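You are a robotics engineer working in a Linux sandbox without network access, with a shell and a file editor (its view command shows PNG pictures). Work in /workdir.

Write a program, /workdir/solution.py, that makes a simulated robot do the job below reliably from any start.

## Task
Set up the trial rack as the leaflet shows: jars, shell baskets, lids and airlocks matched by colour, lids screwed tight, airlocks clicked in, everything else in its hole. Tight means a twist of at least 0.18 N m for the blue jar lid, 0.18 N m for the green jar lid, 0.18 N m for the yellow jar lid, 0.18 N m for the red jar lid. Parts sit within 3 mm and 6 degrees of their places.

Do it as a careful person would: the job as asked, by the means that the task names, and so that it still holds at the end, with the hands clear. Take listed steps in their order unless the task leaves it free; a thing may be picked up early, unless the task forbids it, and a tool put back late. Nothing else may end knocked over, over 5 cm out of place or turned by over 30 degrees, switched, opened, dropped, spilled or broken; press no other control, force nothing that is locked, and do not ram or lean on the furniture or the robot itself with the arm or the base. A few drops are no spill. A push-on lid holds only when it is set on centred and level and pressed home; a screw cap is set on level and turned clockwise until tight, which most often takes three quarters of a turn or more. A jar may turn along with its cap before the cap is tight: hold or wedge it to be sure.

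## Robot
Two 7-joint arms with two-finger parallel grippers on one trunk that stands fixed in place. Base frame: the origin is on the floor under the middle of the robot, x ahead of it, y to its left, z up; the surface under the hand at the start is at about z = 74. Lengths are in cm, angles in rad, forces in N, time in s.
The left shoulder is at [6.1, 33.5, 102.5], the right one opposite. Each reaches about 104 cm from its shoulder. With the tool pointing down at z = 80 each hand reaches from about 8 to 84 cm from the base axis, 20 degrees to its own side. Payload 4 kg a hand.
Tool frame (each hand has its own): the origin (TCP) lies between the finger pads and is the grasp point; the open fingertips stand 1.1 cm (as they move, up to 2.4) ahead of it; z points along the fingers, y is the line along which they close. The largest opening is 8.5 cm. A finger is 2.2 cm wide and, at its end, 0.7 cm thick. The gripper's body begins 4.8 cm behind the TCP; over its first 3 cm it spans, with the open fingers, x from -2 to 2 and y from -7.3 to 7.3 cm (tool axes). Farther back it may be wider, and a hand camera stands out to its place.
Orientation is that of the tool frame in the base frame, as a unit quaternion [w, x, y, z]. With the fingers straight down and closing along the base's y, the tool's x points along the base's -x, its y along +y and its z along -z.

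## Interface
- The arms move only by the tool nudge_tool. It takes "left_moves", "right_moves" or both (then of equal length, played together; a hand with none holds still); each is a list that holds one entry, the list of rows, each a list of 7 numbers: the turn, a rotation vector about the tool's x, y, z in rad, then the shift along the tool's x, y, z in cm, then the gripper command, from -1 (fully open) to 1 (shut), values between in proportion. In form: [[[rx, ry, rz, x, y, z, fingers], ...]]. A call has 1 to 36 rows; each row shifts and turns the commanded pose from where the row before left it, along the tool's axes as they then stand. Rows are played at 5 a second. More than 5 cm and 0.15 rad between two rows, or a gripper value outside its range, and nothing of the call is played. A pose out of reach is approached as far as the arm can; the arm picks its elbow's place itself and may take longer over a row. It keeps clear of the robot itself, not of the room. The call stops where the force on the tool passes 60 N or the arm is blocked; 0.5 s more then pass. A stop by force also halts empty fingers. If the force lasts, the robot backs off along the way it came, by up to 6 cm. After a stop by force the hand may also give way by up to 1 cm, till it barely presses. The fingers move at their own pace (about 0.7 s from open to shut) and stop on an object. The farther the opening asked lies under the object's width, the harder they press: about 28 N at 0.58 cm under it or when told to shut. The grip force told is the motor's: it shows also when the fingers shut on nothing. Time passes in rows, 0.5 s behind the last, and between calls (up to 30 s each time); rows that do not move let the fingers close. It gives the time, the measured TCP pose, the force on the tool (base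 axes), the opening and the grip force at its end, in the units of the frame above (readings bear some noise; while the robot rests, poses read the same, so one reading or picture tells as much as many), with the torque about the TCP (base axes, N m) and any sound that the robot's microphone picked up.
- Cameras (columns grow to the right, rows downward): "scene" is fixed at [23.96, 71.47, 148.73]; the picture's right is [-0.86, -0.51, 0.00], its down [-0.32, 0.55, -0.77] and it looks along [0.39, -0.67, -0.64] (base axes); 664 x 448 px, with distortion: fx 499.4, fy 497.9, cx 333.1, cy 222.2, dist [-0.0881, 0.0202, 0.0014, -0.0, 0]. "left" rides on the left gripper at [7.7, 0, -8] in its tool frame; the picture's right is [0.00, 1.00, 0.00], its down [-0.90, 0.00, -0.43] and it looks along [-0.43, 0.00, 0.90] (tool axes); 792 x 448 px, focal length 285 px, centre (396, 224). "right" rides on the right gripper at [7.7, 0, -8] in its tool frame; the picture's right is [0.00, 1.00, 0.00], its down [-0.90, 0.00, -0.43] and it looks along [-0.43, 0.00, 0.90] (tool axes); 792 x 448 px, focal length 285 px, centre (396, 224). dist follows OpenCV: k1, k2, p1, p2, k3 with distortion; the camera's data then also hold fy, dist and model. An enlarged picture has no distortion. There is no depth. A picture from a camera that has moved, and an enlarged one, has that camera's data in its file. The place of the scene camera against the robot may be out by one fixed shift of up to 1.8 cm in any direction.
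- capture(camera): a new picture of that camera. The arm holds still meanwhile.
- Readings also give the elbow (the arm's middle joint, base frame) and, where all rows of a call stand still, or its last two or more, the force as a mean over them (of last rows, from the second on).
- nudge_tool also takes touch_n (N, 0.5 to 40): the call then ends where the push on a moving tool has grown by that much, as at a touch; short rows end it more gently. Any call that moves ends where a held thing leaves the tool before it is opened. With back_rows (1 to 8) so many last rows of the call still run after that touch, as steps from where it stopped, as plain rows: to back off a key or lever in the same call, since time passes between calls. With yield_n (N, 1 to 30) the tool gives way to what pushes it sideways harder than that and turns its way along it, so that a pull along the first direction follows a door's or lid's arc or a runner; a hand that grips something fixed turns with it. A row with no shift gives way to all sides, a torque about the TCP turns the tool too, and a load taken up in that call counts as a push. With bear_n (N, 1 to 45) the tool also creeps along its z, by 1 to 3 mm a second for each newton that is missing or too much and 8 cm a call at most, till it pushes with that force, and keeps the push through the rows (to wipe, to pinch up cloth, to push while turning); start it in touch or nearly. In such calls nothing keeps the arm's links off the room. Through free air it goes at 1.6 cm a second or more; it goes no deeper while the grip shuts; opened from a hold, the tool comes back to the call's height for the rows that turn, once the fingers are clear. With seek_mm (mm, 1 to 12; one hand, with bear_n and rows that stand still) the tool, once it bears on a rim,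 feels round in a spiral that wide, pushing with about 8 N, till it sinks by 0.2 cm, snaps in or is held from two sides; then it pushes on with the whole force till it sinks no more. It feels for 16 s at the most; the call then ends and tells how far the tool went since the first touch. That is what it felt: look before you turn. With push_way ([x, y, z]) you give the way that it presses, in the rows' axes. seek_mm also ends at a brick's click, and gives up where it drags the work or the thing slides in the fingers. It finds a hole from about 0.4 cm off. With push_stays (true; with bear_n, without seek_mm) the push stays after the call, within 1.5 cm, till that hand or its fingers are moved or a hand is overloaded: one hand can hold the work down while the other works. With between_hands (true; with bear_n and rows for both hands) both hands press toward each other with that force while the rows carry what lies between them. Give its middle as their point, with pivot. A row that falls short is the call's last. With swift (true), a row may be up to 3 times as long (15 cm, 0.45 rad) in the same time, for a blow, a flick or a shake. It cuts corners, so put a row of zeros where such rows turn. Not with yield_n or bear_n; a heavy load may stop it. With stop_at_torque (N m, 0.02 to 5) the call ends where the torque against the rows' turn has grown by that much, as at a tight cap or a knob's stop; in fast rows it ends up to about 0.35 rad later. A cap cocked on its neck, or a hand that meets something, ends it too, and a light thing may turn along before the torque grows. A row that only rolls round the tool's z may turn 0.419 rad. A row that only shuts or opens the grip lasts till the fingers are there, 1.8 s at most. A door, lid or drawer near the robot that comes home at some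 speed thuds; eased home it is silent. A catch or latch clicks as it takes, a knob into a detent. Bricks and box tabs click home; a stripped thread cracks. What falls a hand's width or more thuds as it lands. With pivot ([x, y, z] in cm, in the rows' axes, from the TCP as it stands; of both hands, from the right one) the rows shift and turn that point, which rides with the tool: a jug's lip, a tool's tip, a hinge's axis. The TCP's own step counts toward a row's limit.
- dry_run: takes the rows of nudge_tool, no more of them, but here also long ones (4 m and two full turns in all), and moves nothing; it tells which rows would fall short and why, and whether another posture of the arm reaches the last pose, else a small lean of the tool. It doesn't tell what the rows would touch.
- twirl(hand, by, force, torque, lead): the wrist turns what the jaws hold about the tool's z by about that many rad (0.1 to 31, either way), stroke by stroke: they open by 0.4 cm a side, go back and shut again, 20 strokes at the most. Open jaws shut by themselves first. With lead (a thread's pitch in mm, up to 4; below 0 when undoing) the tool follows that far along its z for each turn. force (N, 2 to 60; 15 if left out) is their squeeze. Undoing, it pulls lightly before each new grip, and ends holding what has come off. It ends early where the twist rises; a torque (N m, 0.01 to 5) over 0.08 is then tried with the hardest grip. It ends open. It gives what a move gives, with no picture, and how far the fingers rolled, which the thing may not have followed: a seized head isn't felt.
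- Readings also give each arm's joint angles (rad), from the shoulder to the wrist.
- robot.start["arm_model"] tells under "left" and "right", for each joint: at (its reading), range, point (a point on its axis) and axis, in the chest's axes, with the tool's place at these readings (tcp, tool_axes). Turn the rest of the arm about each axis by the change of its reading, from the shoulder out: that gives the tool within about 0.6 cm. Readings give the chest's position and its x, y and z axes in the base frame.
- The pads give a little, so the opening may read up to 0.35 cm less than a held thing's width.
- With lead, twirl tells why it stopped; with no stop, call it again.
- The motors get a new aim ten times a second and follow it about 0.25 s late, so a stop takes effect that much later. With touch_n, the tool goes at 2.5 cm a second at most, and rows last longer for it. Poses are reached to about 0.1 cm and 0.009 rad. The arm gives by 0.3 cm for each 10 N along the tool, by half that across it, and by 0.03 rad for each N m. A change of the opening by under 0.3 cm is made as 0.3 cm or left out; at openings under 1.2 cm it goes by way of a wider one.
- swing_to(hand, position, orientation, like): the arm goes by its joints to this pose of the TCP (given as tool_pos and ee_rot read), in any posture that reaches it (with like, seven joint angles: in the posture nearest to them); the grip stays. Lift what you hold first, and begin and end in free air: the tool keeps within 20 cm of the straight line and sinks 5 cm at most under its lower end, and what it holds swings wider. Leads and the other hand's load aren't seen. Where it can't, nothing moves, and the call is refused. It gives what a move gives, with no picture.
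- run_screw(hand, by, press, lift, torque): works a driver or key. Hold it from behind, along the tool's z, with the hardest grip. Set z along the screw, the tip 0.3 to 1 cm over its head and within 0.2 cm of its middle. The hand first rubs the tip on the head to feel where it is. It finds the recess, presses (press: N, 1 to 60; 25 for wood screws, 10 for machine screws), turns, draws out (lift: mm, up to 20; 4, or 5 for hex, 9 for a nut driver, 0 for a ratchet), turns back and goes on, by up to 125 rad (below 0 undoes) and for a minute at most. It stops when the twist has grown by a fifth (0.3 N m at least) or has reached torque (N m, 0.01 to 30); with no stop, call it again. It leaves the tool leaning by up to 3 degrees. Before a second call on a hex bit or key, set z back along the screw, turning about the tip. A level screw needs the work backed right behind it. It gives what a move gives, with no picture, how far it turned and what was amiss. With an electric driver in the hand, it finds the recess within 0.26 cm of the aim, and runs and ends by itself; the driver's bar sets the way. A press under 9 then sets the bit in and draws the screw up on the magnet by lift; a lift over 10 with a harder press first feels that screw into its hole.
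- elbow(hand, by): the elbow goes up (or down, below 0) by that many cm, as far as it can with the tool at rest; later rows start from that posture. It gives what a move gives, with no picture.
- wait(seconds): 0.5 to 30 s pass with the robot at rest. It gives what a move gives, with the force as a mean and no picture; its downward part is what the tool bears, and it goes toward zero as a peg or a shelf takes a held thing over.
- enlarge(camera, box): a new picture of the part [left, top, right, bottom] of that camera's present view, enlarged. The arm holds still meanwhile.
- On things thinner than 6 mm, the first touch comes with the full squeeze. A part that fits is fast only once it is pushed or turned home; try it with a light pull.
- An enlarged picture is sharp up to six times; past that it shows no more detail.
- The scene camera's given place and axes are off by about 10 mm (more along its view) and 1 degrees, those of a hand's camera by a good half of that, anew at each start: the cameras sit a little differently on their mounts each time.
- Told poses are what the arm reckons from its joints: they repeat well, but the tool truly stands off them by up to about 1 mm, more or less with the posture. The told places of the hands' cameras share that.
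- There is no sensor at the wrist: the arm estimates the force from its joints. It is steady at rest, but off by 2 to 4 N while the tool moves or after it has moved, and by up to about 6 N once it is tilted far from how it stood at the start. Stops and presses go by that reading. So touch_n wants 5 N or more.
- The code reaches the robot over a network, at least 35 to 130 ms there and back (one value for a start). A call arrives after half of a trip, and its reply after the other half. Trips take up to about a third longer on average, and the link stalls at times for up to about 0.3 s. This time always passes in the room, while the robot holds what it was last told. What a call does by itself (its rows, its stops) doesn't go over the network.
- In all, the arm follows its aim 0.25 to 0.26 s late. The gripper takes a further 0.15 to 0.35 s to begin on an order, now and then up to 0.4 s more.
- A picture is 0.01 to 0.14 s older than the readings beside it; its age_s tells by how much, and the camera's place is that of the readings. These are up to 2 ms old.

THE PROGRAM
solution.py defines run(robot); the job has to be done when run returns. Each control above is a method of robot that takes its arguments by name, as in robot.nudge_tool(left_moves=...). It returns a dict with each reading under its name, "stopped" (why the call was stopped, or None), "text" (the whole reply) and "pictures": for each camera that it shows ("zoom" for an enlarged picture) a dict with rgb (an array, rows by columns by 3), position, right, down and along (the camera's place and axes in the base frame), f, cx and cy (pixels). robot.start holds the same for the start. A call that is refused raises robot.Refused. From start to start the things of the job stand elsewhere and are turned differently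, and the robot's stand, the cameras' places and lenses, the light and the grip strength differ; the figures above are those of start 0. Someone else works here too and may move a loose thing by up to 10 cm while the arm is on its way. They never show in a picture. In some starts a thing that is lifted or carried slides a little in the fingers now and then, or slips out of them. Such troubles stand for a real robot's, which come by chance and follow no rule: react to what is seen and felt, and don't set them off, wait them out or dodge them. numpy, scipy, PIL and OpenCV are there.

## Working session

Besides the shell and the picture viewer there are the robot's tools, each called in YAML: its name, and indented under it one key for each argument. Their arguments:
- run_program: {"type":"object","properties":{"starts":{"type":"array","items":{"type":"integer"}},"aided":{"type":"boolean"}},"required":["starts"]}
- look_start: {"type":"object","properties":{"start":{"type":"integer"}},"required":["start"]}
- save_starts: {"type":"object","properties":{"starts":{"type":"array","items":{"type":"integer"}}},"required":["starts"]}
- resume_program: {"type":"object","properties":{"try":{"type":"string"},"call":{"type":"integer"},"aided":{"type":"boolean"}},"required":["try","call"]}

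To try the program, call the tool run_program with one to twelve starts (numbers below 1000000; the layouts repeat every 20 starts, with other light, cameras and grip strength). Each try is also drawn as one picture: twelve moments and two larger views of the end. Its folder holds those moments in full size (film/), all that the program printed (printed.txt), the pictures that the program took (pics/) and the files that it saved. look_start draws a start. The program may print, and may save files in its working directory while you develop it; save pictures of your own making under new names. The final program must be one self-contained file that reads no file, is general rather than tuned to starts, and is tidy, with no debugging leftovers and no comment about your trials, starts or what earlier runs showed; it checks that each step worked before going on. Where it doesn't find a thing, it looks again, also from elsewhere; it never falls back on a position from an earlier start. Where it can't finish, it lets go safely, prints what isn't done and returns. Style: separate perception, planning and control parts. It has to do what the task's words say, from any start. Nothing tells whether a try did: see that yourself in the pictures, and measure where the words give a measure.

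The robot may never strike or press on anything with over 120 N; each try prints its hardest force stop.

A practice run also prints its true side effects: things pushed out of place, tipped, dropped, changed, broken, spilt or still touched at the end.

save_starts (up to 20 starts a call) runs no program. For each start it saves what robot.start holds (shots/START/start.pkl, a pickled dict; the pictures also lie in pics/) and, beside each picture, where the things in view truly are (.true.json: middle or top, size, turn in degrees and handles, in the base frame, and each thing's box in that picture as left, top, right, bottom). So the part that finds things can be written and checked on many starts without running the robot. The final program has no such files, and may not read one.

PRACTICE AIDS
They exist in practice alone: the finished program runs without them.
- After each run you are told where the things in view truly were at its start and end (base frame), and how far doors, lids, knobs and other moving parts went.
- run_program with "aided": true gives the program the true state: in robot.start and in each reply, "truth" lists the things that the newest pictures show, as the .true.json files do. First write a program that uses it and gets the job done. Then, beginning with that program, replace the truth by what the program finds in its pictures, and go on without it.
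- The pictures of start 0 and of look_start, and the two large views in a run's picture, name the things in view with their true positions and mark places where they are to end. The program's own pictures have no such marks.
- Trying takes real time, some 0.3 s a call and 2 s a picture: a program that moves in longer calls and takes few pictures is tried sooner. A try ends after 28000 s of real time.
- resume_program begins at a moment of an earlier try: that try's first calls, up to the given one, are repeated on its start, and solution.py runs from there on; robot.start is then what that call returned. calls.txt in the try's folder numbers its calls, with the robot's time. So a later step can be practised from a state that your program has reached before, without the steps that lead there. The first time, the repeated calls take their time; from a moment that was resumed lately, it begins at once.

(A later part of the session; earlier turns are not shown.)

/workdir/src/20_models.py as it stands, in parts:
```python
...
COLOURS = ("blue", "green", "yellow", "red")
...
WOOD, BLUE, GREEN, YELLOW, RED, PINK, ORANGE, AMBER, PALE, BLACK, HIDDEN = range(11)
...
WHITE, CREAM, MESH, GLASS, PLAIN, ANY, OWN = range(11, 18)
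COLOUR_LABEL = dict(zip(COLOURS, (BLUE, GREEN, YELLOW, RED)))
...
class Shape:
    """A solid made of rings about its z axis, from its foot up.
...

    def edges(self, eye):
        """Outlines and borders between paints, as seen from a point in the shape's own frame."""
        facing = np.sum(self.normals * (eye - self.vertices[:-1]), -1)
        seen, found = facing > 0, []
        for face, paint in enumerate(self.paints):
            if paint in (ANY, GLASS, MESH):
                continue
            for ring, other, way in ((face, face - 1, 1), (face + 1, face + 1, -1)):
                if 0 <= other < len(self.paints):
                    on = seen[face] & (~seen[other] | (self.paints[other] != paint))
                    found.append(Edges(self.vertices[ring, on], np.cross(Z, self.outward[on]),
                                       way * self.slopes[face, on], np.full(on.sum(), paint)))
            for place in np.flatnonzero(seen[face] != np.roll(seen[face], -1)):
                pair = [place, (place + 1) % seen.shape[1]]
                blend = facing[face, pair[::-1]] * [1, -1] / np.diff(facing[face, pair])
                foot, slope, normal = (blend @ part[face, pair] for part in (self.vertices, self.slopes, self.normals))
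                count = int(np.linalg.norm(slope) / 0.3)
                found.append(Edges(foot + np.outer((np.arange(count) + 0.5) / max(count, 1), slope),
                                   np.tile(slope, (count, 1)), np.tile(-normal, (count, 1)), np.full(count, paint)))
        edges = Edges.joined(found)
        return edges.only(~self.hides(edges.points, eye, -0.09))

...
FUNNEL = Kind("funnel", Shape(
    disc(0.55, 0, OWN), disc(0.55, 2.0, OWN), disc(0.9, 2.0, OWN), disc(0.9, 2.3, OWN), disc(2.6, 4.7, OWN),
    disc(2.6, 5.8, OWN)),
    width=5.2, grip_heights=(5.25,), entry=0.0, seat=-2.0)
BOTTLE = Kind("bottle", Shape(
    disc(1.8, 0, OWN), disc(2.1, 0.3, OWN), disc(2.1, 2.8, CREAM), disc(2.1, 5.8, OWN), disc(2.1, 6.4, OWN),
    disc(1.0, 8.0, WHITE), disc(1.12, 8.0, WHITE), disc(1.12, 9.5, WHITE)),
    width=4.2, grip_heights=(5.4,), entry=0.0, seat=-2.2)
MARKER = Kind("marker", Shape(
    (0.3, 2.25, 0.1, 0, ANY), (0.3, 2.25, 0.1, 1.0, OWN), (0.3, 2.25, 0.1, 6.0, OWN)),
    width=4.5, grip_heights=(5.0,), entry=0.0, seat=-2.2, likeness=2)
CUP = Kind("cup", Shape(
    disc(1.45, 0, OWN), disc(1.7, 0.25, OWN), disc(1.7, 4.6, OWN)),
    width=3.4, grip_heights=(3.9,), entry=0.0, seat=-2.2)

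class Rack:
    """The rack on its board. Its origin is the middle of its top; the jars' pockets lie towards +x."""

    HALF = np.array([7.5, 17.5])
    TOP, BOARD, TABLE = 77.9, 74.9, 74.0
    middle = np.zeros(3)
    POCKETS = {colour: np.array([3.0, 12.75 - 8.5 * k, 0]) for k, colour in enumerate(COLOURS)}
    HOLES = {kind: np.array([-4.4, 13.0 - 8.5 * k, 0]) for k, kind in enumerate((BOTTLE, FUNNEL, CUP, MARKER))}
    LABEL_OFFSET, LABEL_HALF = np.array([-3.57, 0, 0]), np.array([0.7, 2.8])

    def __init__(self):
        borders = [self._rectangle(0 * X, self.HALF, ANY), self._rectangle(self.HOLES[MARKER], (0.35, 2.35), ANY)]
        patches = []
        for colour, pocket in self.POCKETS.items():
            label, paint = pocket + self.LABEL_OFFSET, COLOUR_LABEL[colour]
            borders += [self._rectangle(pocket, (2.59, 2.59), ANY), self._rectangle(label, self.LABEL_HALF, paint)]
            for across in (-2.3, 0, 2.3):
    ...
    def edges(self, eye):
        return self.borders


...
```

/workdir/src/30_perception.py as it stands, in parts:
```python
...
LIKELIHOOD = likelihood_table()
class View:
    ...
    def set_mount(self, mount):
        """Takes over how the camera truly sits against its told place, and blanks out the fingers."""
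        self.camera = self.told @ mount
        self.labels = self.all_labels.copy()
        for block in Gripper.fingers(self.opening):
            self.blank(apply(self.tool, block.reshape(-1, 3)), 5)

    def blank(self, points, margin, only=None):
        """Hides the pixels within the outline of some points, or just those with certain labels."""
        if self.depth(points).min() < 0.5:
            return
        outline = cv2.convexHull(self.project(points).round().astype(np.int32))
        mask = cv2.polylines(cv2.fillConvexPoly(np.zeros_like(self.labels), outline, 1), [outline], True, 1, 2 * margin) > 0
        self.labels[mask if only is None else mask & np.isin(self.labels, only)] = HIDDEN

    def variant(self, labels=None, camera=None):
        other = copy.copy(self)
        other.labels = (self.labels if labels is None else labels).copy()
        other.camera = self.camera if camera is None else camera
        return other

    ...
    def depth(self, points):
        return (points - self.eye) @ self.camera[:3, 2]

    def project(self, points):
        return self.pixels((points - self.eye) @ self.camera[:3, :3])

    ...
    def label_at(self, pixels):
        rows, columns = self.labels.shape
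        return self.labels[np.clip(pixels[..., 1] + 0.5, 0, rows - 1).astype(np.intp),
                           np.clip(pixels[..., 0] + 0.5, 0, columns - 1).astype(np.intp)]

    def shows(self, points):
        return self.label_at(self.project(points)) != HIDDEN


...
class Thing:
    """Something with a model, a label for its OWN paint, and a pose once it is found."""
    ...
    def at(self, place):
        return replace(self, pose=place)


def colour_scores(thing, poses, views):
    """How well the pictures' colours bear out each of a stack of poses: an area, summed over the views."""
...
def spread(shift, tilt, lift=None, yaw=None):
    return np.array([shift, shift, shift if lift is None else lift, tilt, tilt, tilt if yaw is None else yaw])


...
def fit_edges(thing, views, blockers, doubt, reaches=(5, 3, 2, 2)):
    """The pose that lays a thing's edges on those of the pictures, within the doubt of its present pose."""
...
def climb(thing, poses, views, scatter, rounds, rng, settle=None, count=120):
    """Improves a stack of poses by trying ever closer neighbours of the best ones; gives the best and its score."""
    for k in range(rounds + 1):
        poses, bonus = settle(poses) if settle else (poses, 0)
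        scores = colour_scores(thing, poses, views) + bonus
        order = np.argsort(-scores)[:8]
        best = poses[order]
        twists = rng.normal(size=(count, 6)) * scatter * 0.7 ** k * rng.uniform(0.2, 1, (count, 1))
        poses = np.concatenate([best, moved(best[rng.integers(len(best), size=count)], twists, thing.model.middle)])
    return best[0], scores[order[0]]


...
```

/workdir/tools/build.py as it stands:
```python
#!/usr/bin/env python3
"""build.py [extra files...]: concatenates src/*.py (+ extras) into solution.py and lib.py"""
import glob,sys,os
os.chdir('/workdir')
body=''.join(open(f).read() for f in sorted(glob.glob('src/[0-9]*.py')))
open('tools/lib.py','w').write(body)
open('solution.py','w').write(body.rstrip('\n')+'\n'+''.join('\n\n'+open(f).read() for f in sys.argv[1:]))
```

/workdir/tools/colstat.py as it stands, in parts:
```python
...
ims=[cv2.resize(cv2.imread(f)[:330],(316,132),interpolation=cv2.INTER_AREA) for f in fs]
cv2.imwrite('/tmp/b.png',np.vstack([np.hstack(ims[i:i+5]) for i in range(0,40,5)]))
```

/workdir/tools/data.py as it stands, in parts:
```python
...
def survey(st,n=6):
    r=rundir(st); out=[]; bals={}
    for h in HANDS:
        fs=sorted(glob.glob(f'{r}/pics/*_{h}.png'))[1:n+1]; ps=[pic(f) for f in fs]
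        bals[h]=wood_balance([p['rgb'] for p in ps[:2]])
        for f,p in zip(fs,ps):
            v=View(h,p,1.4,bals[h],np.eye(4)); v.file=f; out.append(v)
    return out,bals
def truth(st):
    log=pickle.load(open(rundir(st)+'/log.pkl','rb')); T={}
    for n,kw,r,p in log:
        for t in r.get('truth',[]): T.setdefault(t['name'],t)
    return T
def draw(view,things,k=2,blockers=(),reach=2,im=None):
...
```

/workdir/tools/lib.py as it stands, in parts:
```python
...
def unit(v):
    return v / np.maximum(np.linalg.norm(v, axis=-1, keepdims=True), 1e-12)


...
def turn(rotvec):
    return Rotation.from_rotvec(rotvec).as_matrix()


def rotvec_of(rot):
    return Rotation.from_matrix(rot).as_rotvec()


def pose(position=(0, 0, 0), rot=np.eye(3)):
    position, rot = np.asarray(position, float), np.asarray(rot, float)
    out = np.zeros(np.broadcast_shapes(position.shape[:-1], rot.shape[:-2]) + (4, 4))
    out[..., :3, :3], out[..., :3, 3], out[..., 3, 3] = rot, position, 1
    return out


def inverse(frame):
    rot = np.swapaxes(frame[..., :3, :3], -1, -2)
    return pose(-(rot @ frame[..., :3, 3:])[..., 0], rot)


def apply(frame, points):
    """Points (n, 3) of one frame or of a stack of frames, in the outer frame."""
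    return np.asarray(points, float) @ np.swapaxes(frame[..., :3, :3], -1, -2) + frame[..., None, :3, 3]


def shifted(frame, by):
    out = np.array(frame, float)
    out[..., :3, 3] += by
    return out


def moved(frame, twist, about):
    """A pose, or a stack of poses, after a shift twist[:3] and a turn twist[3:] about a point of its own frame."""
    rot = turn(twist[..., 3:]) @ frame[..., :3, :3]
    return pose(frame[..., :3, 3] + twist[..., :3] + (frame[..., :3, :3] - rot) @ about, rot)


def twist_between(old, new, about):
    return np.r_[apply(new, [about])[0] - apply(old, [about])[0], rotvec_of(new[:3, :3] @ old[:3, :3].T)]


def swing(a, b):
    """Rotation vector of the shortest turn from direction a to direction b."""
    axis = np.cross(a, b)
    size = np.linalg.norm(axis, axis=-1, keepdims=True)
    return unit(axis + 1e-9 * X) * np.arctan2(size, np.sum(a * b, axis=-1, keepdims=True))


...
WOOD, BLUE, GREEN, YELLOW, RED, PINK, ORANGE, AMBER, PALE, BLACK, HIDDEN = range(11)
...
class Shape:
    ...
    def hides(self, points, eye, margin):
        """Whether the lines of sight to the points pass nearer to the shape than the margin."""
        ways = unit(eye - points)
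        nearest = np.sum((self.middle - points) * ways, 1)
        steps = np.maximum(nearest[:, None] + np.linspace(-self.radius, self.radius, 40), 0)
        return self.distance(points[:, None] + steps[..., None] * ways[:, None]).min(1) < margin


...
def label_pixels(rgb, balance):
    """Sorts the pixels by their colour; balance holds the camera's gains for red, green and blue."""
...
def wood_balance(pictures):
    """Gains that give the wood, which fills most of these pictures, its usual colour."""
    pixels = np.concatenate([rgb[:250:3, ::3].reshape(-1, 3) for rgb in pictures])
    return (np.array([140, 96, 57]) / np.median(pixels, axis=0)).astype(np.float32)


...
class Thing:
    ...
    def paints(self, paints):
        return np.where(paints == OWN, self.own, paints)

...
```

View /tmp/a.png

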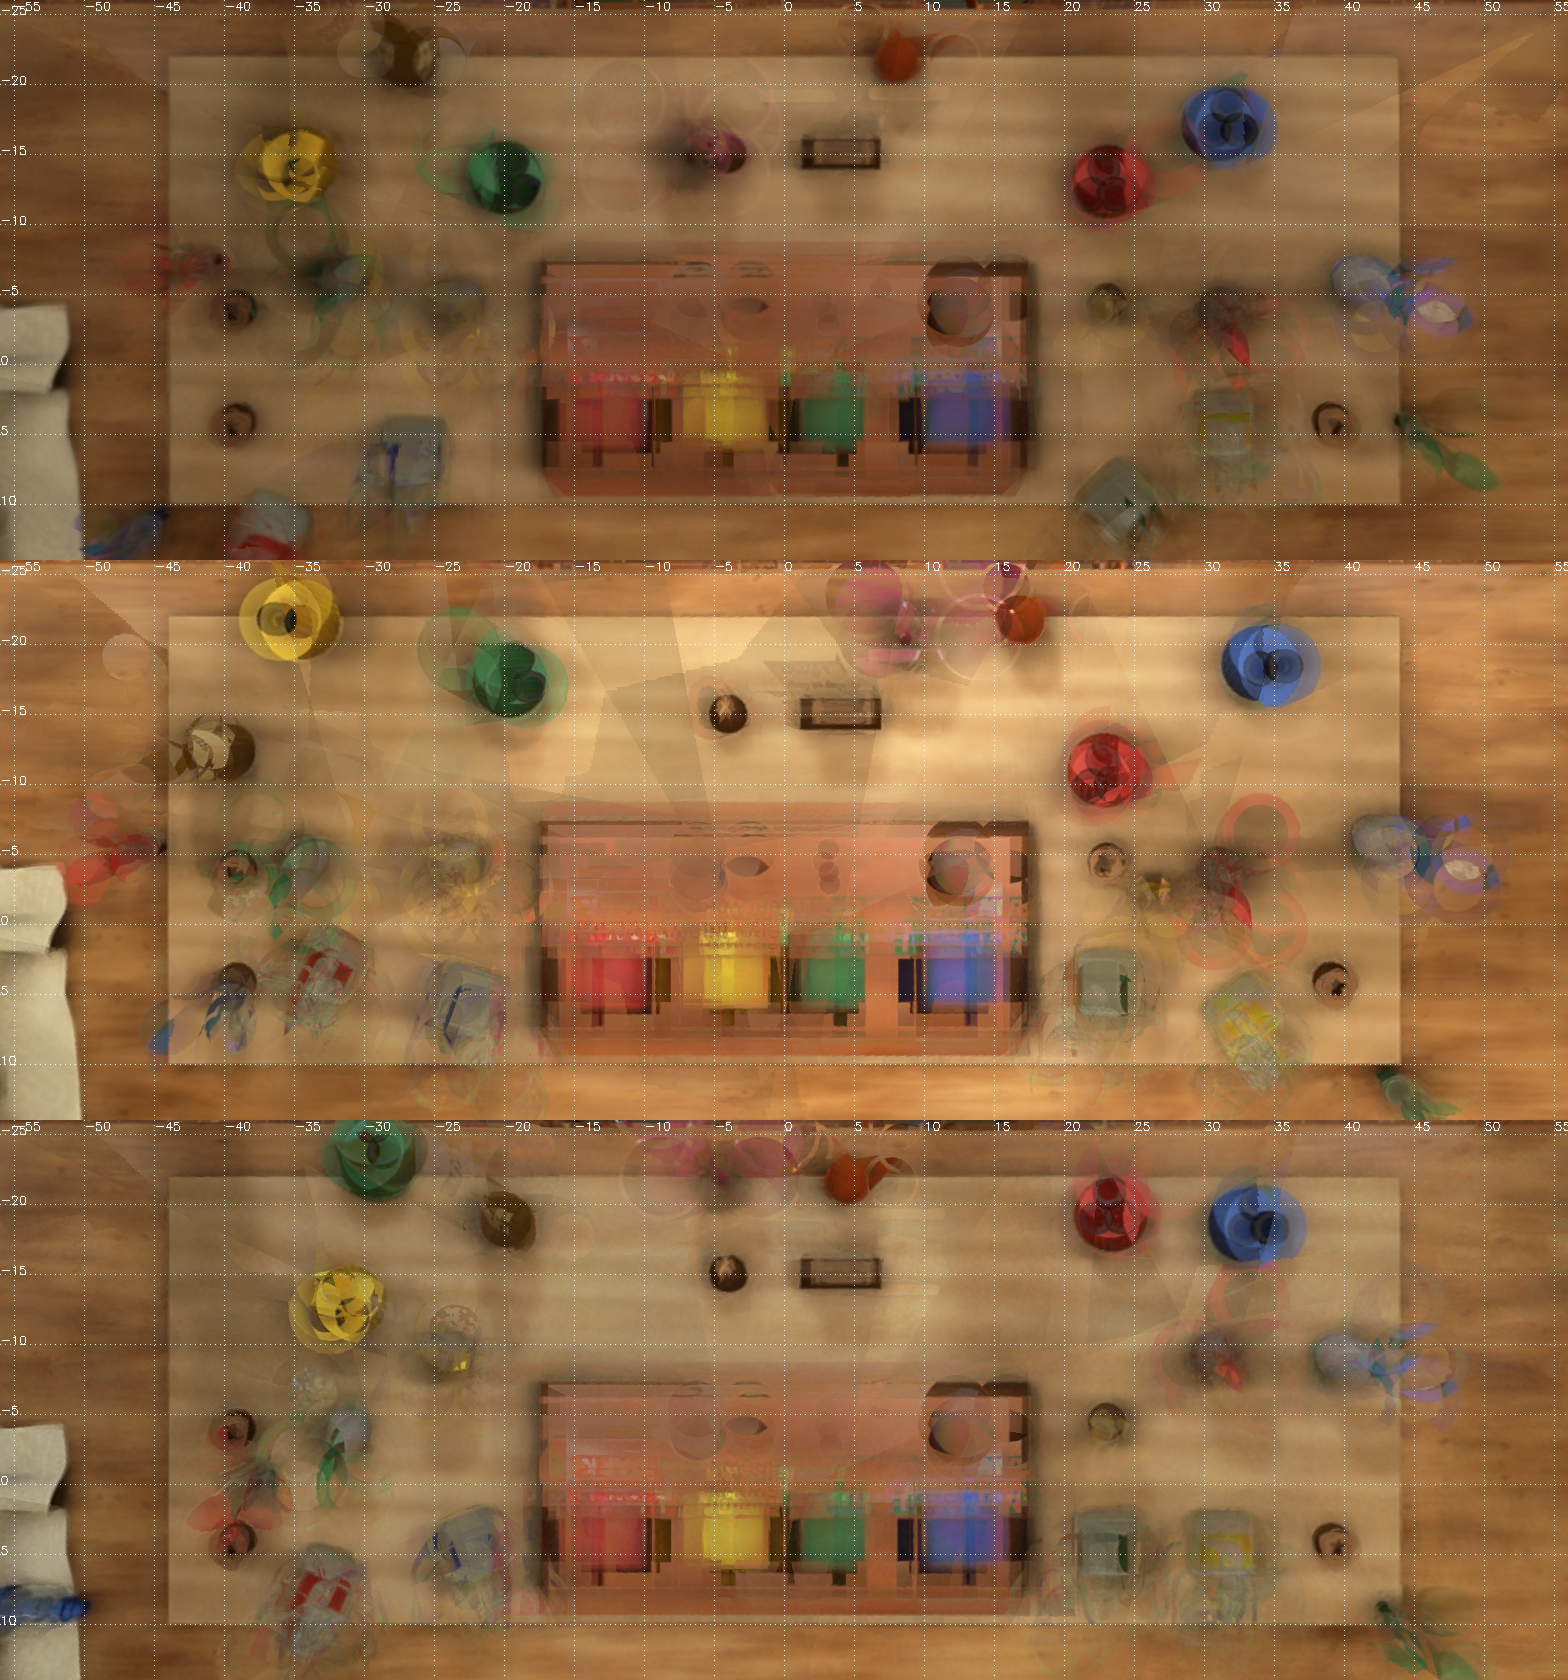

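```bash
cd /workdir && python3 - <<'EOF'
s=open('src/20_models.py').read()
s=s.replace('''

class Rack:''','''
LEAFLET = Shape((0.15, 21.5, 0.1, 0, WHITE), (0.15, 21.5, 0.1, 30.5, ANY), patches=500)
LEAFLET_LEAN = 0.505


class Rack:''')
s=s.replace('''    LABEL_OFFSET,''','''    BOARD_CORNERS = np.array([[-22, -44, -9], [10, 44, BOARD - TOP]])
    STANDS = [((-15, 4), (1.1, 2.9))] + [(at, (1.2, 1.2)) for at in ((-15, -4), (-4, 23), (4, 39), (-4, -39), (4, -39))]
    LABEL_OFFSET,''')
s=s.replace('''    def edges(self, eye):
        return self.borders
''','''    def edges(self, eye):
        return self.borders

    @classmethod
    def floor(cls, points):
        """Height of the board or the table under points of the rack's frame, in that frame."""
        on_board = np.all((points[..., :2] > cls.BOARD_CORNERS[0, :2]) & (points[..., :2] < cls.BOARD_CORNERS[1, :2]), -1)
        return np.where(on_board, cls.BOARD, cls.TABLE) - cls.TOP
''')
open('src/20_models.py','w').write(s)
EOF
cat >> src/30_perception.py <<'EOF'


def find_leaflet(leaflet, rack, views, rng):
    """The leaflet leans back somewhere behind the rack."""
    count = 1500
    feet = apply(rack.pose, rng.uniform([8, -45, 0], [40, 45, 0], (count, 3))) + (Rack.TABLE - Rack.TOP) * Z
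    poses = pose(feet, turn(rng.uniform(-0.9, 0.9, (count, 1)) * Z) @ turn(LEAFLET_LEAN * Y))
    best = np.argsort(-colour_scores(leaflet, poses, views[::2]))[:30]
    place, score = climb(leaflet, poses[best], views, spread(3, 0, 0, 0.12), 8, rng)
    return place if score > 300 else None


class Finder:
    """Looks for loose parts in a set of views, after blanking out what is accounted for."""

    def __init__(self, views, rack, leaflet, known, rng):
        self.views, self.rack, self.known, self.rng = [view.variant() for view in views], rack, list(known), rng
        self.leaflet = leaflet
        corners = np.array(list(itertools.product((-4.4, 2.7), (-2.9, 2.9), (0,))))
        for view in self.views:
            for colour, pocket in Rack.POCKETS.items():
                view.blank(apply(rack.pose, pocket + corners), 2, only=[COLOUR_LABEL[colour], ORANGE, AMBER, PALE])
            if leaflet.pose is not None:
                sheet = apply(leaflet.pose, leaflet.model.patches * [1, 1.06, 1.03] - 0.5 * Z)
                view.blank(sheet[view.depth(sheet) > 3], 4, only=[PALE])
        for thing in known:
            self._account_for(thing)

    def _account_for(self, thing):
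        shape = thing.model
        coloured = shape.vertices[[k + step for k, paint in enumerate(shape.paints) if paint == OWN for step in (0, 1)]]
        for view in self.views:
            view.blank(apply(thing.pose, coloured.reshape(-1, 3)), 2, only=np.flatnonzero(LIKELIHOOD[thing.own] > 0))
            view.blank(apply(thing.pose, shape.skin), 1, only=[PALE])

    def _spots(self, label, grid, seen, count):
        """Places in space that show this colour from most sides."""
        hits, wood = np.sum(LIKELIHOOD[label][seen] > 0, 0), np.sum(seen == WOOD, 0)
        votes = np.where(hits >= min(2, len(self.views)), hits / (hits + 1.5 * wood + 1), 0)
        votes = ndimage.gaussian_filter(votes, 0.8) * (grid[..., 2] > Rack.TABLE)
        spots = []
        while len(spots) < count and votes.max() > 0.03:
            spots.append(grid[np.unravel_index(votes.argmax(), votes.shape)])
            votes[np.linalg.norm(grid - spots[-1], axis=-1) < 3.8] = 0
        return spots

    def _views_of(self, point, count=6):
        views = [view for view in self.views if view.shows(point)]
        return sorted(views, key=lambda view: np.linalg.norm(view.eye - point))[:count]

    def _guesses(self, thing, spot):
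        """The best poses about a spot: standing, and otherwise."""
        views, shape, count = self._views_of(spot), thing.model, 160
        anchor = shape.patches[shape.patch_paints == OWN].mean(0)
        for upright in (True, False):
            tilts = np.zeros(count) if upright else self.rng.choice([0.9, 1.57, 1.57, 1.57, np.pi], count)
            rots = turn(self.rng.uniform(0, 2 * np.pi, (count, 1)) * Z) @ turn(tilts[:, None] * Y)
            poses = pose(spot + self.rng.normal(size=(count, 3)) - rots @ anchor, rots)
            scatter = spread(0.9, 0.1 if upright else 0.3, yaw=0.4)
            place, score = climb(thing, poses, views, scatter, 3, self.rng, self._lifted(thing), 60)
            yield thing.at(place), score

    def _lifted(self, thing):
        """Keeps poses out of the table."""
        def settle(poses):
            lowest = (thing.model.skin @ poses[:, 2, :3].T).min(0) + poses[:, 2, 3]
            return shifted(poses, np.maximum(Rack.TABLE - 0.1 - lowest, 0)[:, None] * Z)
        return settle

    def _merit(self, thing):
        views = self._views_of(thing.middle)
        fallen = thing.pose[2, 2] < 0.9
        return colour_scores(thing, thing.pose[None], views)[0] / max(len(views), 3) * (0.93 if fallen else 1)

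    def _refine(self, thing):
        views = self._views_of(thing.middle)
        place, _ = climb(thing, thing.pose[None], views, spread(0.4, 0.12), 5, self.rng, self._lifted(thing), 80)
        thing = thing.at(place)
        if thing.kind is JAR and place[2, 2] < 0.9:
            flipped = thing.at(place @ pose(8.4 * Z, turn(np.pi * X)))
            thing = max((thing, flipped), key=lambda one: neck_evidence(one, views))
        return locate(thing, self.rack, views, self.known)

    def search(self, things, low, high):
        """Gives poses for those of the things that are found between two corners."""
        grid = np.stack(np.meshgrid(*(np.arange(a, b, 0.9) for a, b in zip(low, high)), indexing="ij"), -1)
        pixels = [view.project(grid.astype(np.float32)).astype(np.float32) for view in self.views]
        found = {}
        for label in sorted({thing.own for thing in things}):
            wanted = [thing for thing in things if thing.own == label]
            seen = np.array([view.label_at(at) for view, at in zip(self.views, pixels)])
            guesses = [guess for spot in self._spots(label, grid, seen, len(wanted) + (6 if label == PALE else 3))
                       for thing in wanted for guess, score in self._guesses(thing, spot) if score > 0]
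            for _ in range(3 * len(wanted) + 3):
                merits = [self._merit(guess) for guess in guesses]
                if not guesses or max(merits) < 0.8:
                    break
                guess = guesses.pop(int(np.argmax(merits)))
                place, evidence = self._refine(guess)
                if evidence.support > 0.5:
                    found[guess.name] = place
                    self.known.append(guess.at(place))
                    self._account_for(guess.at(place))
                    guesses = [other for other in guesses if other.name != guess.name]
        return found


def neck_evidence(jar, views):
    return colour_scores(jar, jar.pose[None], views)[0]


def locate(thing, rack, views, blockers, doubt=spread(0.5, 0.15)):
    """Fits a thing's edges; where it proves to stand on the board or the table, it is set exactly so."""
    place, evidence = fit_edges(thing, views, blockers, doubt)
    for floor in (Rack.BOARD, Rack.TABLE):
        if place[2, 2] > np.cos(0.1) and abs(place[2, 3] - floor) < 0.35:
            level = moved(place, np.r_[0, 0, 0, swing(place[:3, 2], Z)], thing.model.middle)
            level[2, 3] = floor
            return fit_edges(thing.at(level), views, blockers, spread(0.3, 0.001, 0.04, 0.15), (3, 2))
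    return place, evidence


def all_parts():
    parts = [Thing(f"{colour} {kind.name}", kind.shape, COLOUR_LABEL[colour], kind, colour)
             for kind in (JAR, BASKET, LID, AIRLOCK) for colour in COLOURS]
    return parts + [Thing(kind.name, kind.shape, own, kind)
                    for kind, own in ((FUNNEL, PINK), (BOTTLE, AMBER), (MARKER, PALE), (CUP, ORANGE))]
EOF
python3 - <<'EOF'
s=open('/workdir/src/30_perception.py').read()
s=s.replace("        poses, bonus = settle(poses) if settle else (poses, 0)\n        scores = colour_scores(thing, poses, views) + bonus","        poses = settle(poses) if settle else poses\n        scores = colour_scores(thing, poses, views)")
s=s.replace("        if self.depth(points).min() < 0.5:","        if len(points) < 3 or self.depth(points).min() < 0.5:")
open('/workdir/src/30_perception.py','w').write(s)
EOF
cat > tools/t_find.py <<'EOF'
from data import *
cal=pickle.load(open('/tmp/cal.pkl','rb'))
TN={'funnel':'small pink funnel','bottle':'small vinegar bottle','marker':'batch marker','cup':'dosing cup'}
def tname(p): return TN.get(p.name) or f"{p.colour} "+{'jar':'trial jar','basket':'shell basket','lid':'jar lid','airlock':'airlock'}[p.kind.name]
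def load(st):
    V,_=survey(st); R,m=cal[st]
    for v in V: v.set_mount(m[v.hand])
    return V,Thing('rack',Rack(),pose=R)
if __name__=='__main__':
  for st in map(int,sys.argv[1:]):
    rng=np.random.default_rng(0); V,rack=load(st); t=time.time()
    leaf=Thing('leaflet',LEAFLET); leaf.pose=find_leaflet(leaf,rack,V,rng); t1=time.time()-t
    parts=all_parts(); c=rack.pose[:3,3]
    found=Finder(V,rack,leaf,[],rng).search(parts,[c[0]-30,c[1]-68,73.6],[c[0]+28,c[1]+68,86])
    T=truth(st); msg=[]; errs=[]
    for p in parts:
        p.pose=found.get(p.name)
        if p.pose is None: msg.append(f'{p.name} MISSING'); continue
        tilt=np.degrees(np.arccos(min(1,p.pose[2,2]))); tr=T.get(tname(p))
        if tr:
            e=p.middle-tr['centre']; errs.append(np.abs(e).max())
            dy=(np.degrees(rotvec_of(p.pose[:3,:3])[2])-tr['yaw']+45)%90-45 if p.kind.likeness and tilt<5 else 0
            if np.abs(e).max()>0.22 or abs(tilt-tr['tilt'])>4 or abs(dy)>3: msg.append(f"{p.name} e{e.round(1)} tilt {tilt:.0f}/{tr['tilt']} dyaw {dy:.0f}")
        elif tilt>1: msg.append(f'({p.name} {tilt:.0f})')
    print(st,'%.1f %.1f'%(t1,time.time()-t),'leaf',None if leaf.pose is None else (leaf.pose[:2,3]-c[:2]).round(),'med %.2f'%np.median(errs),'; '.join(msg),flush=True)
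    pickle.dump((leaf.pose,found),open(f'/tmp/found{st}.pkl','wb'))
    P=[p for p in parts if p.pose is not None]
    cv2.imwrite(f'/tmp/f{st}.png',np.vstack([draw(V[i],P+[leaf],blockers=P)[:620] for i in (2,8)]))
EOF
python3 tools/build.py && cd tools && export OMP_NUM_THREADS=1 OPENBLAS_NUM_THREADS=1 && (python3 t_find.py $(seq 20 29) > /tmp/o1 2>&1 & python3 t_find.py $(seq 30 39) > /tmp/o2 2>&1; wait; cat /tmp/o1 /tmp/o2)
```

```text
20 0.7 11.5 leaf [27. 27.] med 0.08 blue jar e[-0.  -0.   0.6] tilt 178/0 dyaw 0; green jar MISSING; yellow jar MISSING; yellow basket e[19.5 93.   2.9] tilt 27/0 dyaw 0; red basket MISSING; (yellow lid 75); red lid MISSING; (yellow airlock 75); funnel MISSING; bottle MISSING; marker e[ 19.5 -63.1  -0.9] tilt 23/0 dyaw 0
21 0.9 12.9 leaf [31. 14.] med 0.11 green jar MISSING; yellow basket e[-12.3  -0.6   0.5] tilt 164/0 dyaw 0; red basket MISSING; (yellow lid 73); funnel MISSING; bottle MISSING; marker e[ 20.  -62.4   0.2] tilt 26/0 dyaw 0
22 0.5 13.6 leaf [24. 14.] med 0.18 blue jar MISSING; green jar MISSING; yellow jar MISSING; yellow basket e[20.9 92.7  4.3] tilt 30/0 dyaw 0; red basket MISSING; blue lid e[-0.2 -0.  -0.3] tilt 11/15 dyaw 0; yellow lid e[ 36.9 101.7   4.8] tilt 75/0 dyaw 0; (yellow airlock 71); funnel MISSING; bottle MISSING; marker e[ 14.  -59.6  -0.8] tilt 47/0 dyaw 0; cup MISSING
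23 0.6 10.6 leaf [27. 27.] med 0.14 green jar MISSING; yellow jar MISSING; yellow basket MISSING; red basket MISSING; red lid MISSING; blue airlock MISSING; green airlock e[1.7 0.7 0.6] tilt 46/0 dyaw 0; yellow airlock MISSING; (red airlock 178); funnel MISSING; bottle MISSING; marker e[ 19.7 -62.8  -0.8] tilt 26/0 dyaw 0; cup MISSING
24 0.6 9.9 leaf [30. 20.] med 0.17 blue jar e[ 0.2 -0.2  0. ] tilt 0/0 dyaw 0; green jar e[ 0.2 -0.1  0.5] tilt 179/0 dyaw 0; yellow jar MISSING; red jar e[ 0.2 -0.2  0. ] tilt 0/0 dyaw 0; yellow basket MISSING; red basket MISSING; (yellow lid 75); red lid MISSING; blue airlock e[ 0.2 -0.2  0. ] tilt 0/0 dyaw 0; (yellow airlock 42); (red airlock 50); funnel MISSING; bottle MISSING; marker e[ 20.3 -69.8  -1.7] tilt 103/0 dyaw 0
25 0.5 10.5 leaf [32. 21.] med 0.10 blue jar e[0.1 0.  0.5] tilt 178/0 dyaw 0; green jar MISSING; yellow jar MISSING; yellow basket MISSING; red basket MISSING; (yellow lid 75); yellow airlock MISSING; funnel MISSING; bottle MISSING; marker e[ 20.  -64.1  -1.1] tilt 27/0 dyaw 0; cup e[-0.  -0.2  0.3] tilt 172/0 dyaw 0
26 0.6 10.4 leaf [21. 22.] med 0.16 green jar MISSING; yellow jar e[  21.9 -102.7    2. ] tilt 90/0 dyaw 0; yellow basket MISSING; red basket MISSING; yellow lid e[36.6 94.2  6.2] tilt 72/0 dyaw 0; (red airlock 44); funnel MISSING; bottle MISSING; marker e[ 20.3 -64.6  -0.8] tilt 27/0 dyaw 0; cup e[-0.  -0.1 -0.4] tilt 1/0 dyaw 0
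27 0.6 12.4 leaf [27. 30.] med 0.16 green jar MISSING; yellow jar MISSING; yellow basket e[-16.9 -12.5   0.9] tilt 167/0 dyaw 0; red basket MISSING; yellow lid e[ 45.  105.3   3.4] tilt 75/0 dyaw 0; green airlock e[1.6 1.6 0.6] tilt 52/0 dyaw 0; funnel MISSING; bottle MISSING; marker e[ 21.  -64.   -0.6] tilt 43/0 dyaw 0
28 0.7 12.0 leaf [28. 15.] med 0.15 blue jar MISSING; green jar MISSING; yellow jar MISSING; yellow basket MISSING; red basket MISSING; yellow lid MISSING; red lid MISSING; yellow airlock MISSING; funnel MISSING; bottle MISSING; marker e[ 21.3 -68.6  -0.8] tilt 141/0 dyaw 0; cup e[-0.1  0.2  0. ] tilt 175/0 dyaw 0
29 0.7 13.2 leaf [29. 11.] med 0.11 blue jar e[ 0.  -0.   0.5] tilt 179/0 dyaw 0; green jar MISSING; yellow jar e[  22.9 -101.1    1.7] tilt 90/0 dyaw 0; yellow basket e[ 27.1 -39.4   3.6] tilt 18/0 dyaw 0; red basket MISSING; red lid MISSING; (yellow airlock 38); funnel MISSING; bottle MISSING; marker e[ 13.9 -59.3  -1.4] tilt 36/0 dyaw 0
30 0.6 10.3 leaf [29. 15.] med 0.13 blue jar MISSING; green jar MISSING; yellow jar MISSING; yellow basket MISSING; red basket MISSING; (yellow lid 75); red lid MISSING; green airlock e[ 0.3 -0.  -0. ] tilt 0/0 dyaw 0; (red airlock 47); funnel MISSING; bottle MISSING; marker e[ 19.5 -58.2  -1. ] tilt 49/0 dyaw 0
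31 0.6 12.9 leaf [33. 21.] med 0.07 green jar MISSING; yellow jar MISSING; yellow basket MISSING; red basket MISSING; red lid MISSING; green airlock MISSING; yellow airlock MISSING; funnel MISSING; bottle MISSING; marker e[ 20.8 -64.2  -0.7] tilt 28/0 dyaw 0
32 0.7 14.0 leaf [29. 16.] med 0.18 blue jar MISSING; green jar e[0.2 0.1 0.4] tilt 179/0 dyaw 0; yellow jar MISSING; yellow basket MISSING; red basket MISSING; blue airlock MISSING; yellow airlock MISSING; (red airlock 24); funnel MISSING; marker e[35.4 17.  -1.6] tilt 96/0 dyaw 0; cup e[-0.   0.1 -0.4] tilt 4/0 dyaw 0
33 0.7 10.6 leaf [31. 16.] med 0.21 blue jar e[0.3 0.1 0. ] tilt 0/0 dyaw 0; green jar MISSING; yellow jar MISSING; red jar e[0.3 0.1 0.4] tilt 179/0 dyaw 0; yellow basket e[-11.2 -11.    0.5] tilt 137/0 dyaw 0; (yellow lid 73); red lid MISSING; blue airlock e[ 0.2  0.1 -0. ] tilt 0/0 dyaw 0; green airlock e[ 0.2  0.2 -0.1] tilt 91/88 dyaw 0; red airlock MISSING; funnel MISSING; bottle MISSING; marker e[ 20.3 -64.1  -1.4] tilt 27/0 dyaw 0
34 0.5 10.3 leaf [32. 13.] med 0.10 blue jar MISSING; green jar MISSING; yellow jar MISSING; yellow basket MISSING; red basket MISSING; (yellow lid 75); red lid MISSING; blue airlock e[-1.   0.6  1.5] tilt 43/88 dyaw 0; (yellow airlock 37); funnel MISSING; bottle MISSING; marker e[ 20.4 -64.5  -0.9] tilt 27/0 dyaw 0
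35 0.7 11.6 leaf [30. 20.] med 0.14 blue jar MISSING; green jar e[0.1 0.1 0.6] tilt 179/0 dyaw 0; yellow jar MISSING; yellow basket MISSING; red basket MISSING; green airlock e[ 0.2  0.5 -0. ] tilt 94/88 dyaw 0; yellow airlock MISSING; funnel MISSING; bottle MISSING; marker e[ 20.8 -64.5  -1.1] tilt 26/0 dyaw 0
36 0.5 9.1 leaf [31. 31.] med 0.14 green jar e[0.1 0.  0.6] tilt 179/0 dyaw 0; yellow jar MISSING; red jar MISSING; yellow basket e[20.5 95.9  0. ] tilt 48/0 dyaw 0; red basket MISSING; (yellow lid 76); (red lid 19); yellow airlock MISSING; funnel MISSING; bottle MISSING; marker e[ 18.8 -63.2  -1.2] tilt 32/0 dyaw 0
37 0.6 9.7 leaf [29. 12.] med 0.17 blue jar MISSING; green jar MISSING; yellow jar MISSING; green basket e[-0.1  0.1 -0.4] tilt 3/0 dyaw 0; yellow basket e[24.5 80.1  7.4] tilt 15/0 dyaw 0; red basket MISSING; (yellow lid 74); red lid MISSING; green airlock e[ 0.1  0.2 -0. ] tilt 0/0 dyaw 0; (red airlock 44); funnel MISSING; bottle MISSING; marker e[ 20.5 -66.4  -1.8] tilt 41/0 dyaw 0
38 0.6 9.7 leaf [28. 25.] med 0.18 blue jar MISSING; green jar MISSING; yellow jar e[  23.1 -101.6    2.1] tilt 90/0 dyaw 0; blue basket e[-0.1  0.2 -0.4] tilt 3/0 dyaw 0; yellow basket e[31.5 94.   4.6] tilt 101/0 dyaw 0; red basket MISSING; yellow lid e[28.6 96.7  9.8] tilt 76/0 dyaw 0; red lid MISSING; red airlock MISSING; funnel MISSING; bottle MISSING; marker e[ 20.8 -64.7  -0.9] tilt 31/0 dyaw 0; cup MISSING
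39 0.7 13.5 leaf [28. 16.] med 0.11 blue jar MISSING; green jar MISSING; yellow jar MISSING; yellow basket e[22.6 96.6  4.1] tilt 31/0 dyaw 0; red basket MISSING; (yellow lid 73); funnel MISSING; bottle MISSING; marker e[ 14.2 -59.5  -1.3] tilt 35/0 dyaw 0; cup MISSING
```

```bash
cd /workdir/tools && cat > t_ref.py <<'EOF'
from t_find import *
def true_pose(p,tr):
    return pose(np.array(tr['centre'])-p.model.middle,turn(np.radians(tr['yaw']+(90 if p.kind is MARKER else 0))*Z))
def crop(v,t,blockers,k=4,w=49):
    c=v.project(t.middle).round().astype(int); im=draw(v,[t],k,blockers)
    im=cv2.copyMakeBorder(im,w*k,w*k,w*k,w*k,0); c=np.clip(c,0,[791,447])
    return im[c[1]*k:(c[1]+2*w)*k,c[0]*k:(c[0]+2*w)*k]
if __name__=='__main__':
  S={}; CH={}; tiles=[]
  for st in range(20,40):
    V,rack=load(st); T=truth(st); P=[]
    for p in all_parts():
        tr=T.get(tname(p))
        if tr and tr['tilt']==0: p.pose=true_pose(p,tr); P.append(p)
    for p in P:
        B=[b for b in P if b is not p]; vs=sorted([v for v in V if v.shows(p.middle)],key=lambda v:np.linalg.norm(v.eye-p.middle))[:6]
        pl,ev=fit_edges(p,vs,B,spread(0.3,0.1))
        S.setdefault(p.name,[]).append([ev.support,*twist_between(p.pose,pl,p.model.middle)])
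        p.pose=fit_edges(p,vs,B,spread(0.3,0.001,0.05,0.1))[0]
        for v in vs:
            eye=apply(inverse(p.pose),[v.eye])[0]; m=p.model
            ok=np.sum(unit(m.patch_normals)*unit(eye-m.patches),1)>0.25; ok&=~m.hides(m.patches,eye,-0.09)
            pts=apply(p.pose,m.patches)
            for b in B:
                if np.linalg.norm(b.middle-p.middle)<14: ok&=~b.model.hides(apply(inverse(b.pose),pts),apply(inverse(b.pose),[v.eye])[0],0.1)
            uv=v.project(pts); ok&=v.label_at(uv)!=HIDDEN
            sm=getattr(v,'sm',None)
            if sm is None: v.sm=sm=cv2.GaussianBlur(v.rgb.astype(np.float32),(0,0),.6)*wood_balance([x.rgb for x in V if x.hand==v.hand][:2])+4
            ij=uv[ok].round().astype(int)
            for pa,c in zip(p.paints(m.patch_paints)[ok],sm[ij[:,1],ij[:,0]]): CH.setdefault((p.kind.name if pa>=PALE else '',int(pa)),[]).append(c)
        if st==int(sys.argv[1]) and p.name in ('green jar','yellow jar','red basket','green airlock','funnel','bottle','marker','cup'): tiles+=[crop(vs[0],p,B),crop(vs[2],p,B)]
  for n,a in S.items():
    a=np.array(a); print(n.ljust(15),len(a),'sup',np.percentile(a[:,0],[0,50]).round(2),'med',np.median(a[:,1:],0),'mad',np.median(np.abs(a[:,1:]),0))
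  pickle.dump(CH,open('/tmp/ch.pkl','wb'))
  cv2.imwrite('/tmp/a.png',np.vstack([np.hstack(tiles[i:i+4]) for i in range(0,len(tiles)-3,4)]))
  tiles=[]
  V,_=load(20); bg=np.vstack([(cv2.GaussianBlur(v.rgb.astype(np.float32),(0,0),.6)*wood_balance([x.rgb for x in V if x.hand==v.hand][:2])+4)[:250:2,::2].reshape(-1,3) for v in V[:3]+V[6:9]])
  for k,c in [(('bg',0),bg)]+sorted(CH.items()):
    c=np.array(c); u=np.log(c[:,0]/c[:,1]); w=np.log(c[:,2]/c[:,1])
    H=np.histogram2d(-w,u,bins=[130,130],range=[[-1.3,2.6],[-1.5,2.4]])[0]
    im=cv2.resize(cv2.applyColorMap(np.uint8(255*(H/H.max())**.35),cv2.COLORMAP_INFERNO),None,fx=3,fy=3,interpolation=cv2.INTER_NEAREST)
    gu,gw=np.meshgrid(np.arange(390)/100-1.5,1.3-np.arange(390)/100); L=label_pixels((np.dstack([np.exp(gu),gu*0+1,np.exp(gw)])*100-4).astype(np.float32),np.float32(1))
    im[(L!=np.roll(L,1,0))|(L!=np.roll(L,1,1))]=(255,200,100)
    for t in np.arange(-1,2.5,.5): cv2.putText(im,'%g'%t,(int((t+1.5)*100)-5,388),0,.35,(255,255,255)); cv2.putText(im,'%g'%-t,(0,int((t+1.3)*100)+4),0,.35,(255,255,255))
    cv2.putText(im,f"{k} {np.percentile(c.max(1),[5,50,95]).round()}",(2,14),0,.5,(255,255,255)); tiles.append(im)
  while len(tiles)%4: tiles.append(0*im)
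  cv2.imwrite('/tmp/b.png',np.vstack([np.hstack(tiles[i:i+4]) for i in range(0,len(tiles),4)]))
EOF
python3 t_ref.py 20
```

```text
blue jar        19 sup [0.35 0.49] med [ 0.066 -0.045  0.139 -0.013 -0.014 -0.004] mad [0.066 0.059 0.139 0.013 0.014 0.005]
green jar       20 sup [0.29 0.39] med [ 0.023  0.024  0.148  0.003 -0.018  0.   ] mad [0.035 0.07  0.148 0.006 0.018 0.005]
yellow jar      19 sup [0.63 0.77] med [ 0.05   0.015  0.129  0.002 -0.008  0.   ] mad [0.068 0.084 0.129 0.004 0.008 0.003]
blue basket     17 sup [0.68 0.81] med [ 0.012  0.025 -0.167 -0.023  0.002  0.   ] mad [0.049 0.062 0.167 0.023 0.006 0.   ]
green basket    20 sup [0.66 0.73] med [-0.013  0.061 -0.247  0.036  0.025 -0.   ] mad [0.043 0.061 0.247 0.036 0.025 0.   ]
yellow basket   20 sup [0.75 0.93] med [ 0.002  0.002  0.026 -0.003  0.005 -0.   ] mad [0.053 0.034 0.039 0.006 0.005 0.   ]
red basket      20 sup [0.48 0.64] med [ 0.048  0.058 -0.124 -0.006  0.002  0.   ] mad [0.057 0.062 0.124 0.006 0.005 0.   ]
blue lid        18 sup [0.7  0.79] med [ 0.022  0.074 -0.116 -0.008 -0.005 -0.001] mad [0.059 0.074 0.116 0.008 0.005 0.001]
green lid       17 sup [0.74 0.81] med [-0.    -0.042 -0.011  0.01  -0.002  0.001] mad [0.065 0.049 0.041 0.01  0.003 0.002]
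blue airlock    17 sup [0.52 0.6 ] med [ 0.075  0.     0.019  0.01   0.005 -0.   ] mad [0.075 0.076 0.036 0.01  0.01  0.   ]
green airlock   17 sup [0.46 0.69] med [ 0.063  0.05  -0.028  0.003 -0.004 -0.   ] mad [0.088 0.076 0.048 0.007 0.011 0.   ]
funnel          20 sup [0.18 0.23] med [-0.046 -0.077 -0.247 -0.013  0.029 -0.   ] mad [0.129 0.107 0.247 0.057 0.064 0.   ]
bottle          19 sup [0.3  0.37] med [-0.006  0.     0.315 -0.014 -0.001  0.   ] mad [0.044 0.029 0.315 0.015 0.002 0.001]
marker          20 sup [0.35 0.45] med [ 0.035  0.006  0.029 -0.013 -0.013  0.003] mad [0.049 0.06  0.065 0.013 0.013 0.004]
cup             19 sup [0.42 0.59] med [-0.034  0.061 -0.234 -0.04   0.01  -0.   ] mad [0.057 0.076 0.234 0.043 0.013 0.   ]
red jar         17 sup [0.43 0.68] med [ 0.081 -0.03   0.133 -0.009 -0.018 -0.002] mad [0.082 0.055 0.133 0.009 0.018 0.003]
yellow lid      5 sup [0.68 0.73] med [-0.015 -0.061 -0.013  0.007 -0.001 -0.   ] mad [0.046 0.061 0.037 0.007 0.003 0.001]
red lid         1 sup [0.81 0.81] med [-0.053 -0.067 -0.145  0.    -0.009  0.   ] mad [0.053 0.067 0.145 0.    0.009 0.   ]
yellow airlock  2 sup [0.69 0.72] med [-0.141  0.061 -0.084  0.033  0.021  0.   ] mad [0.141 0.061 0.084 0.033 0.021 0.   ]
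```

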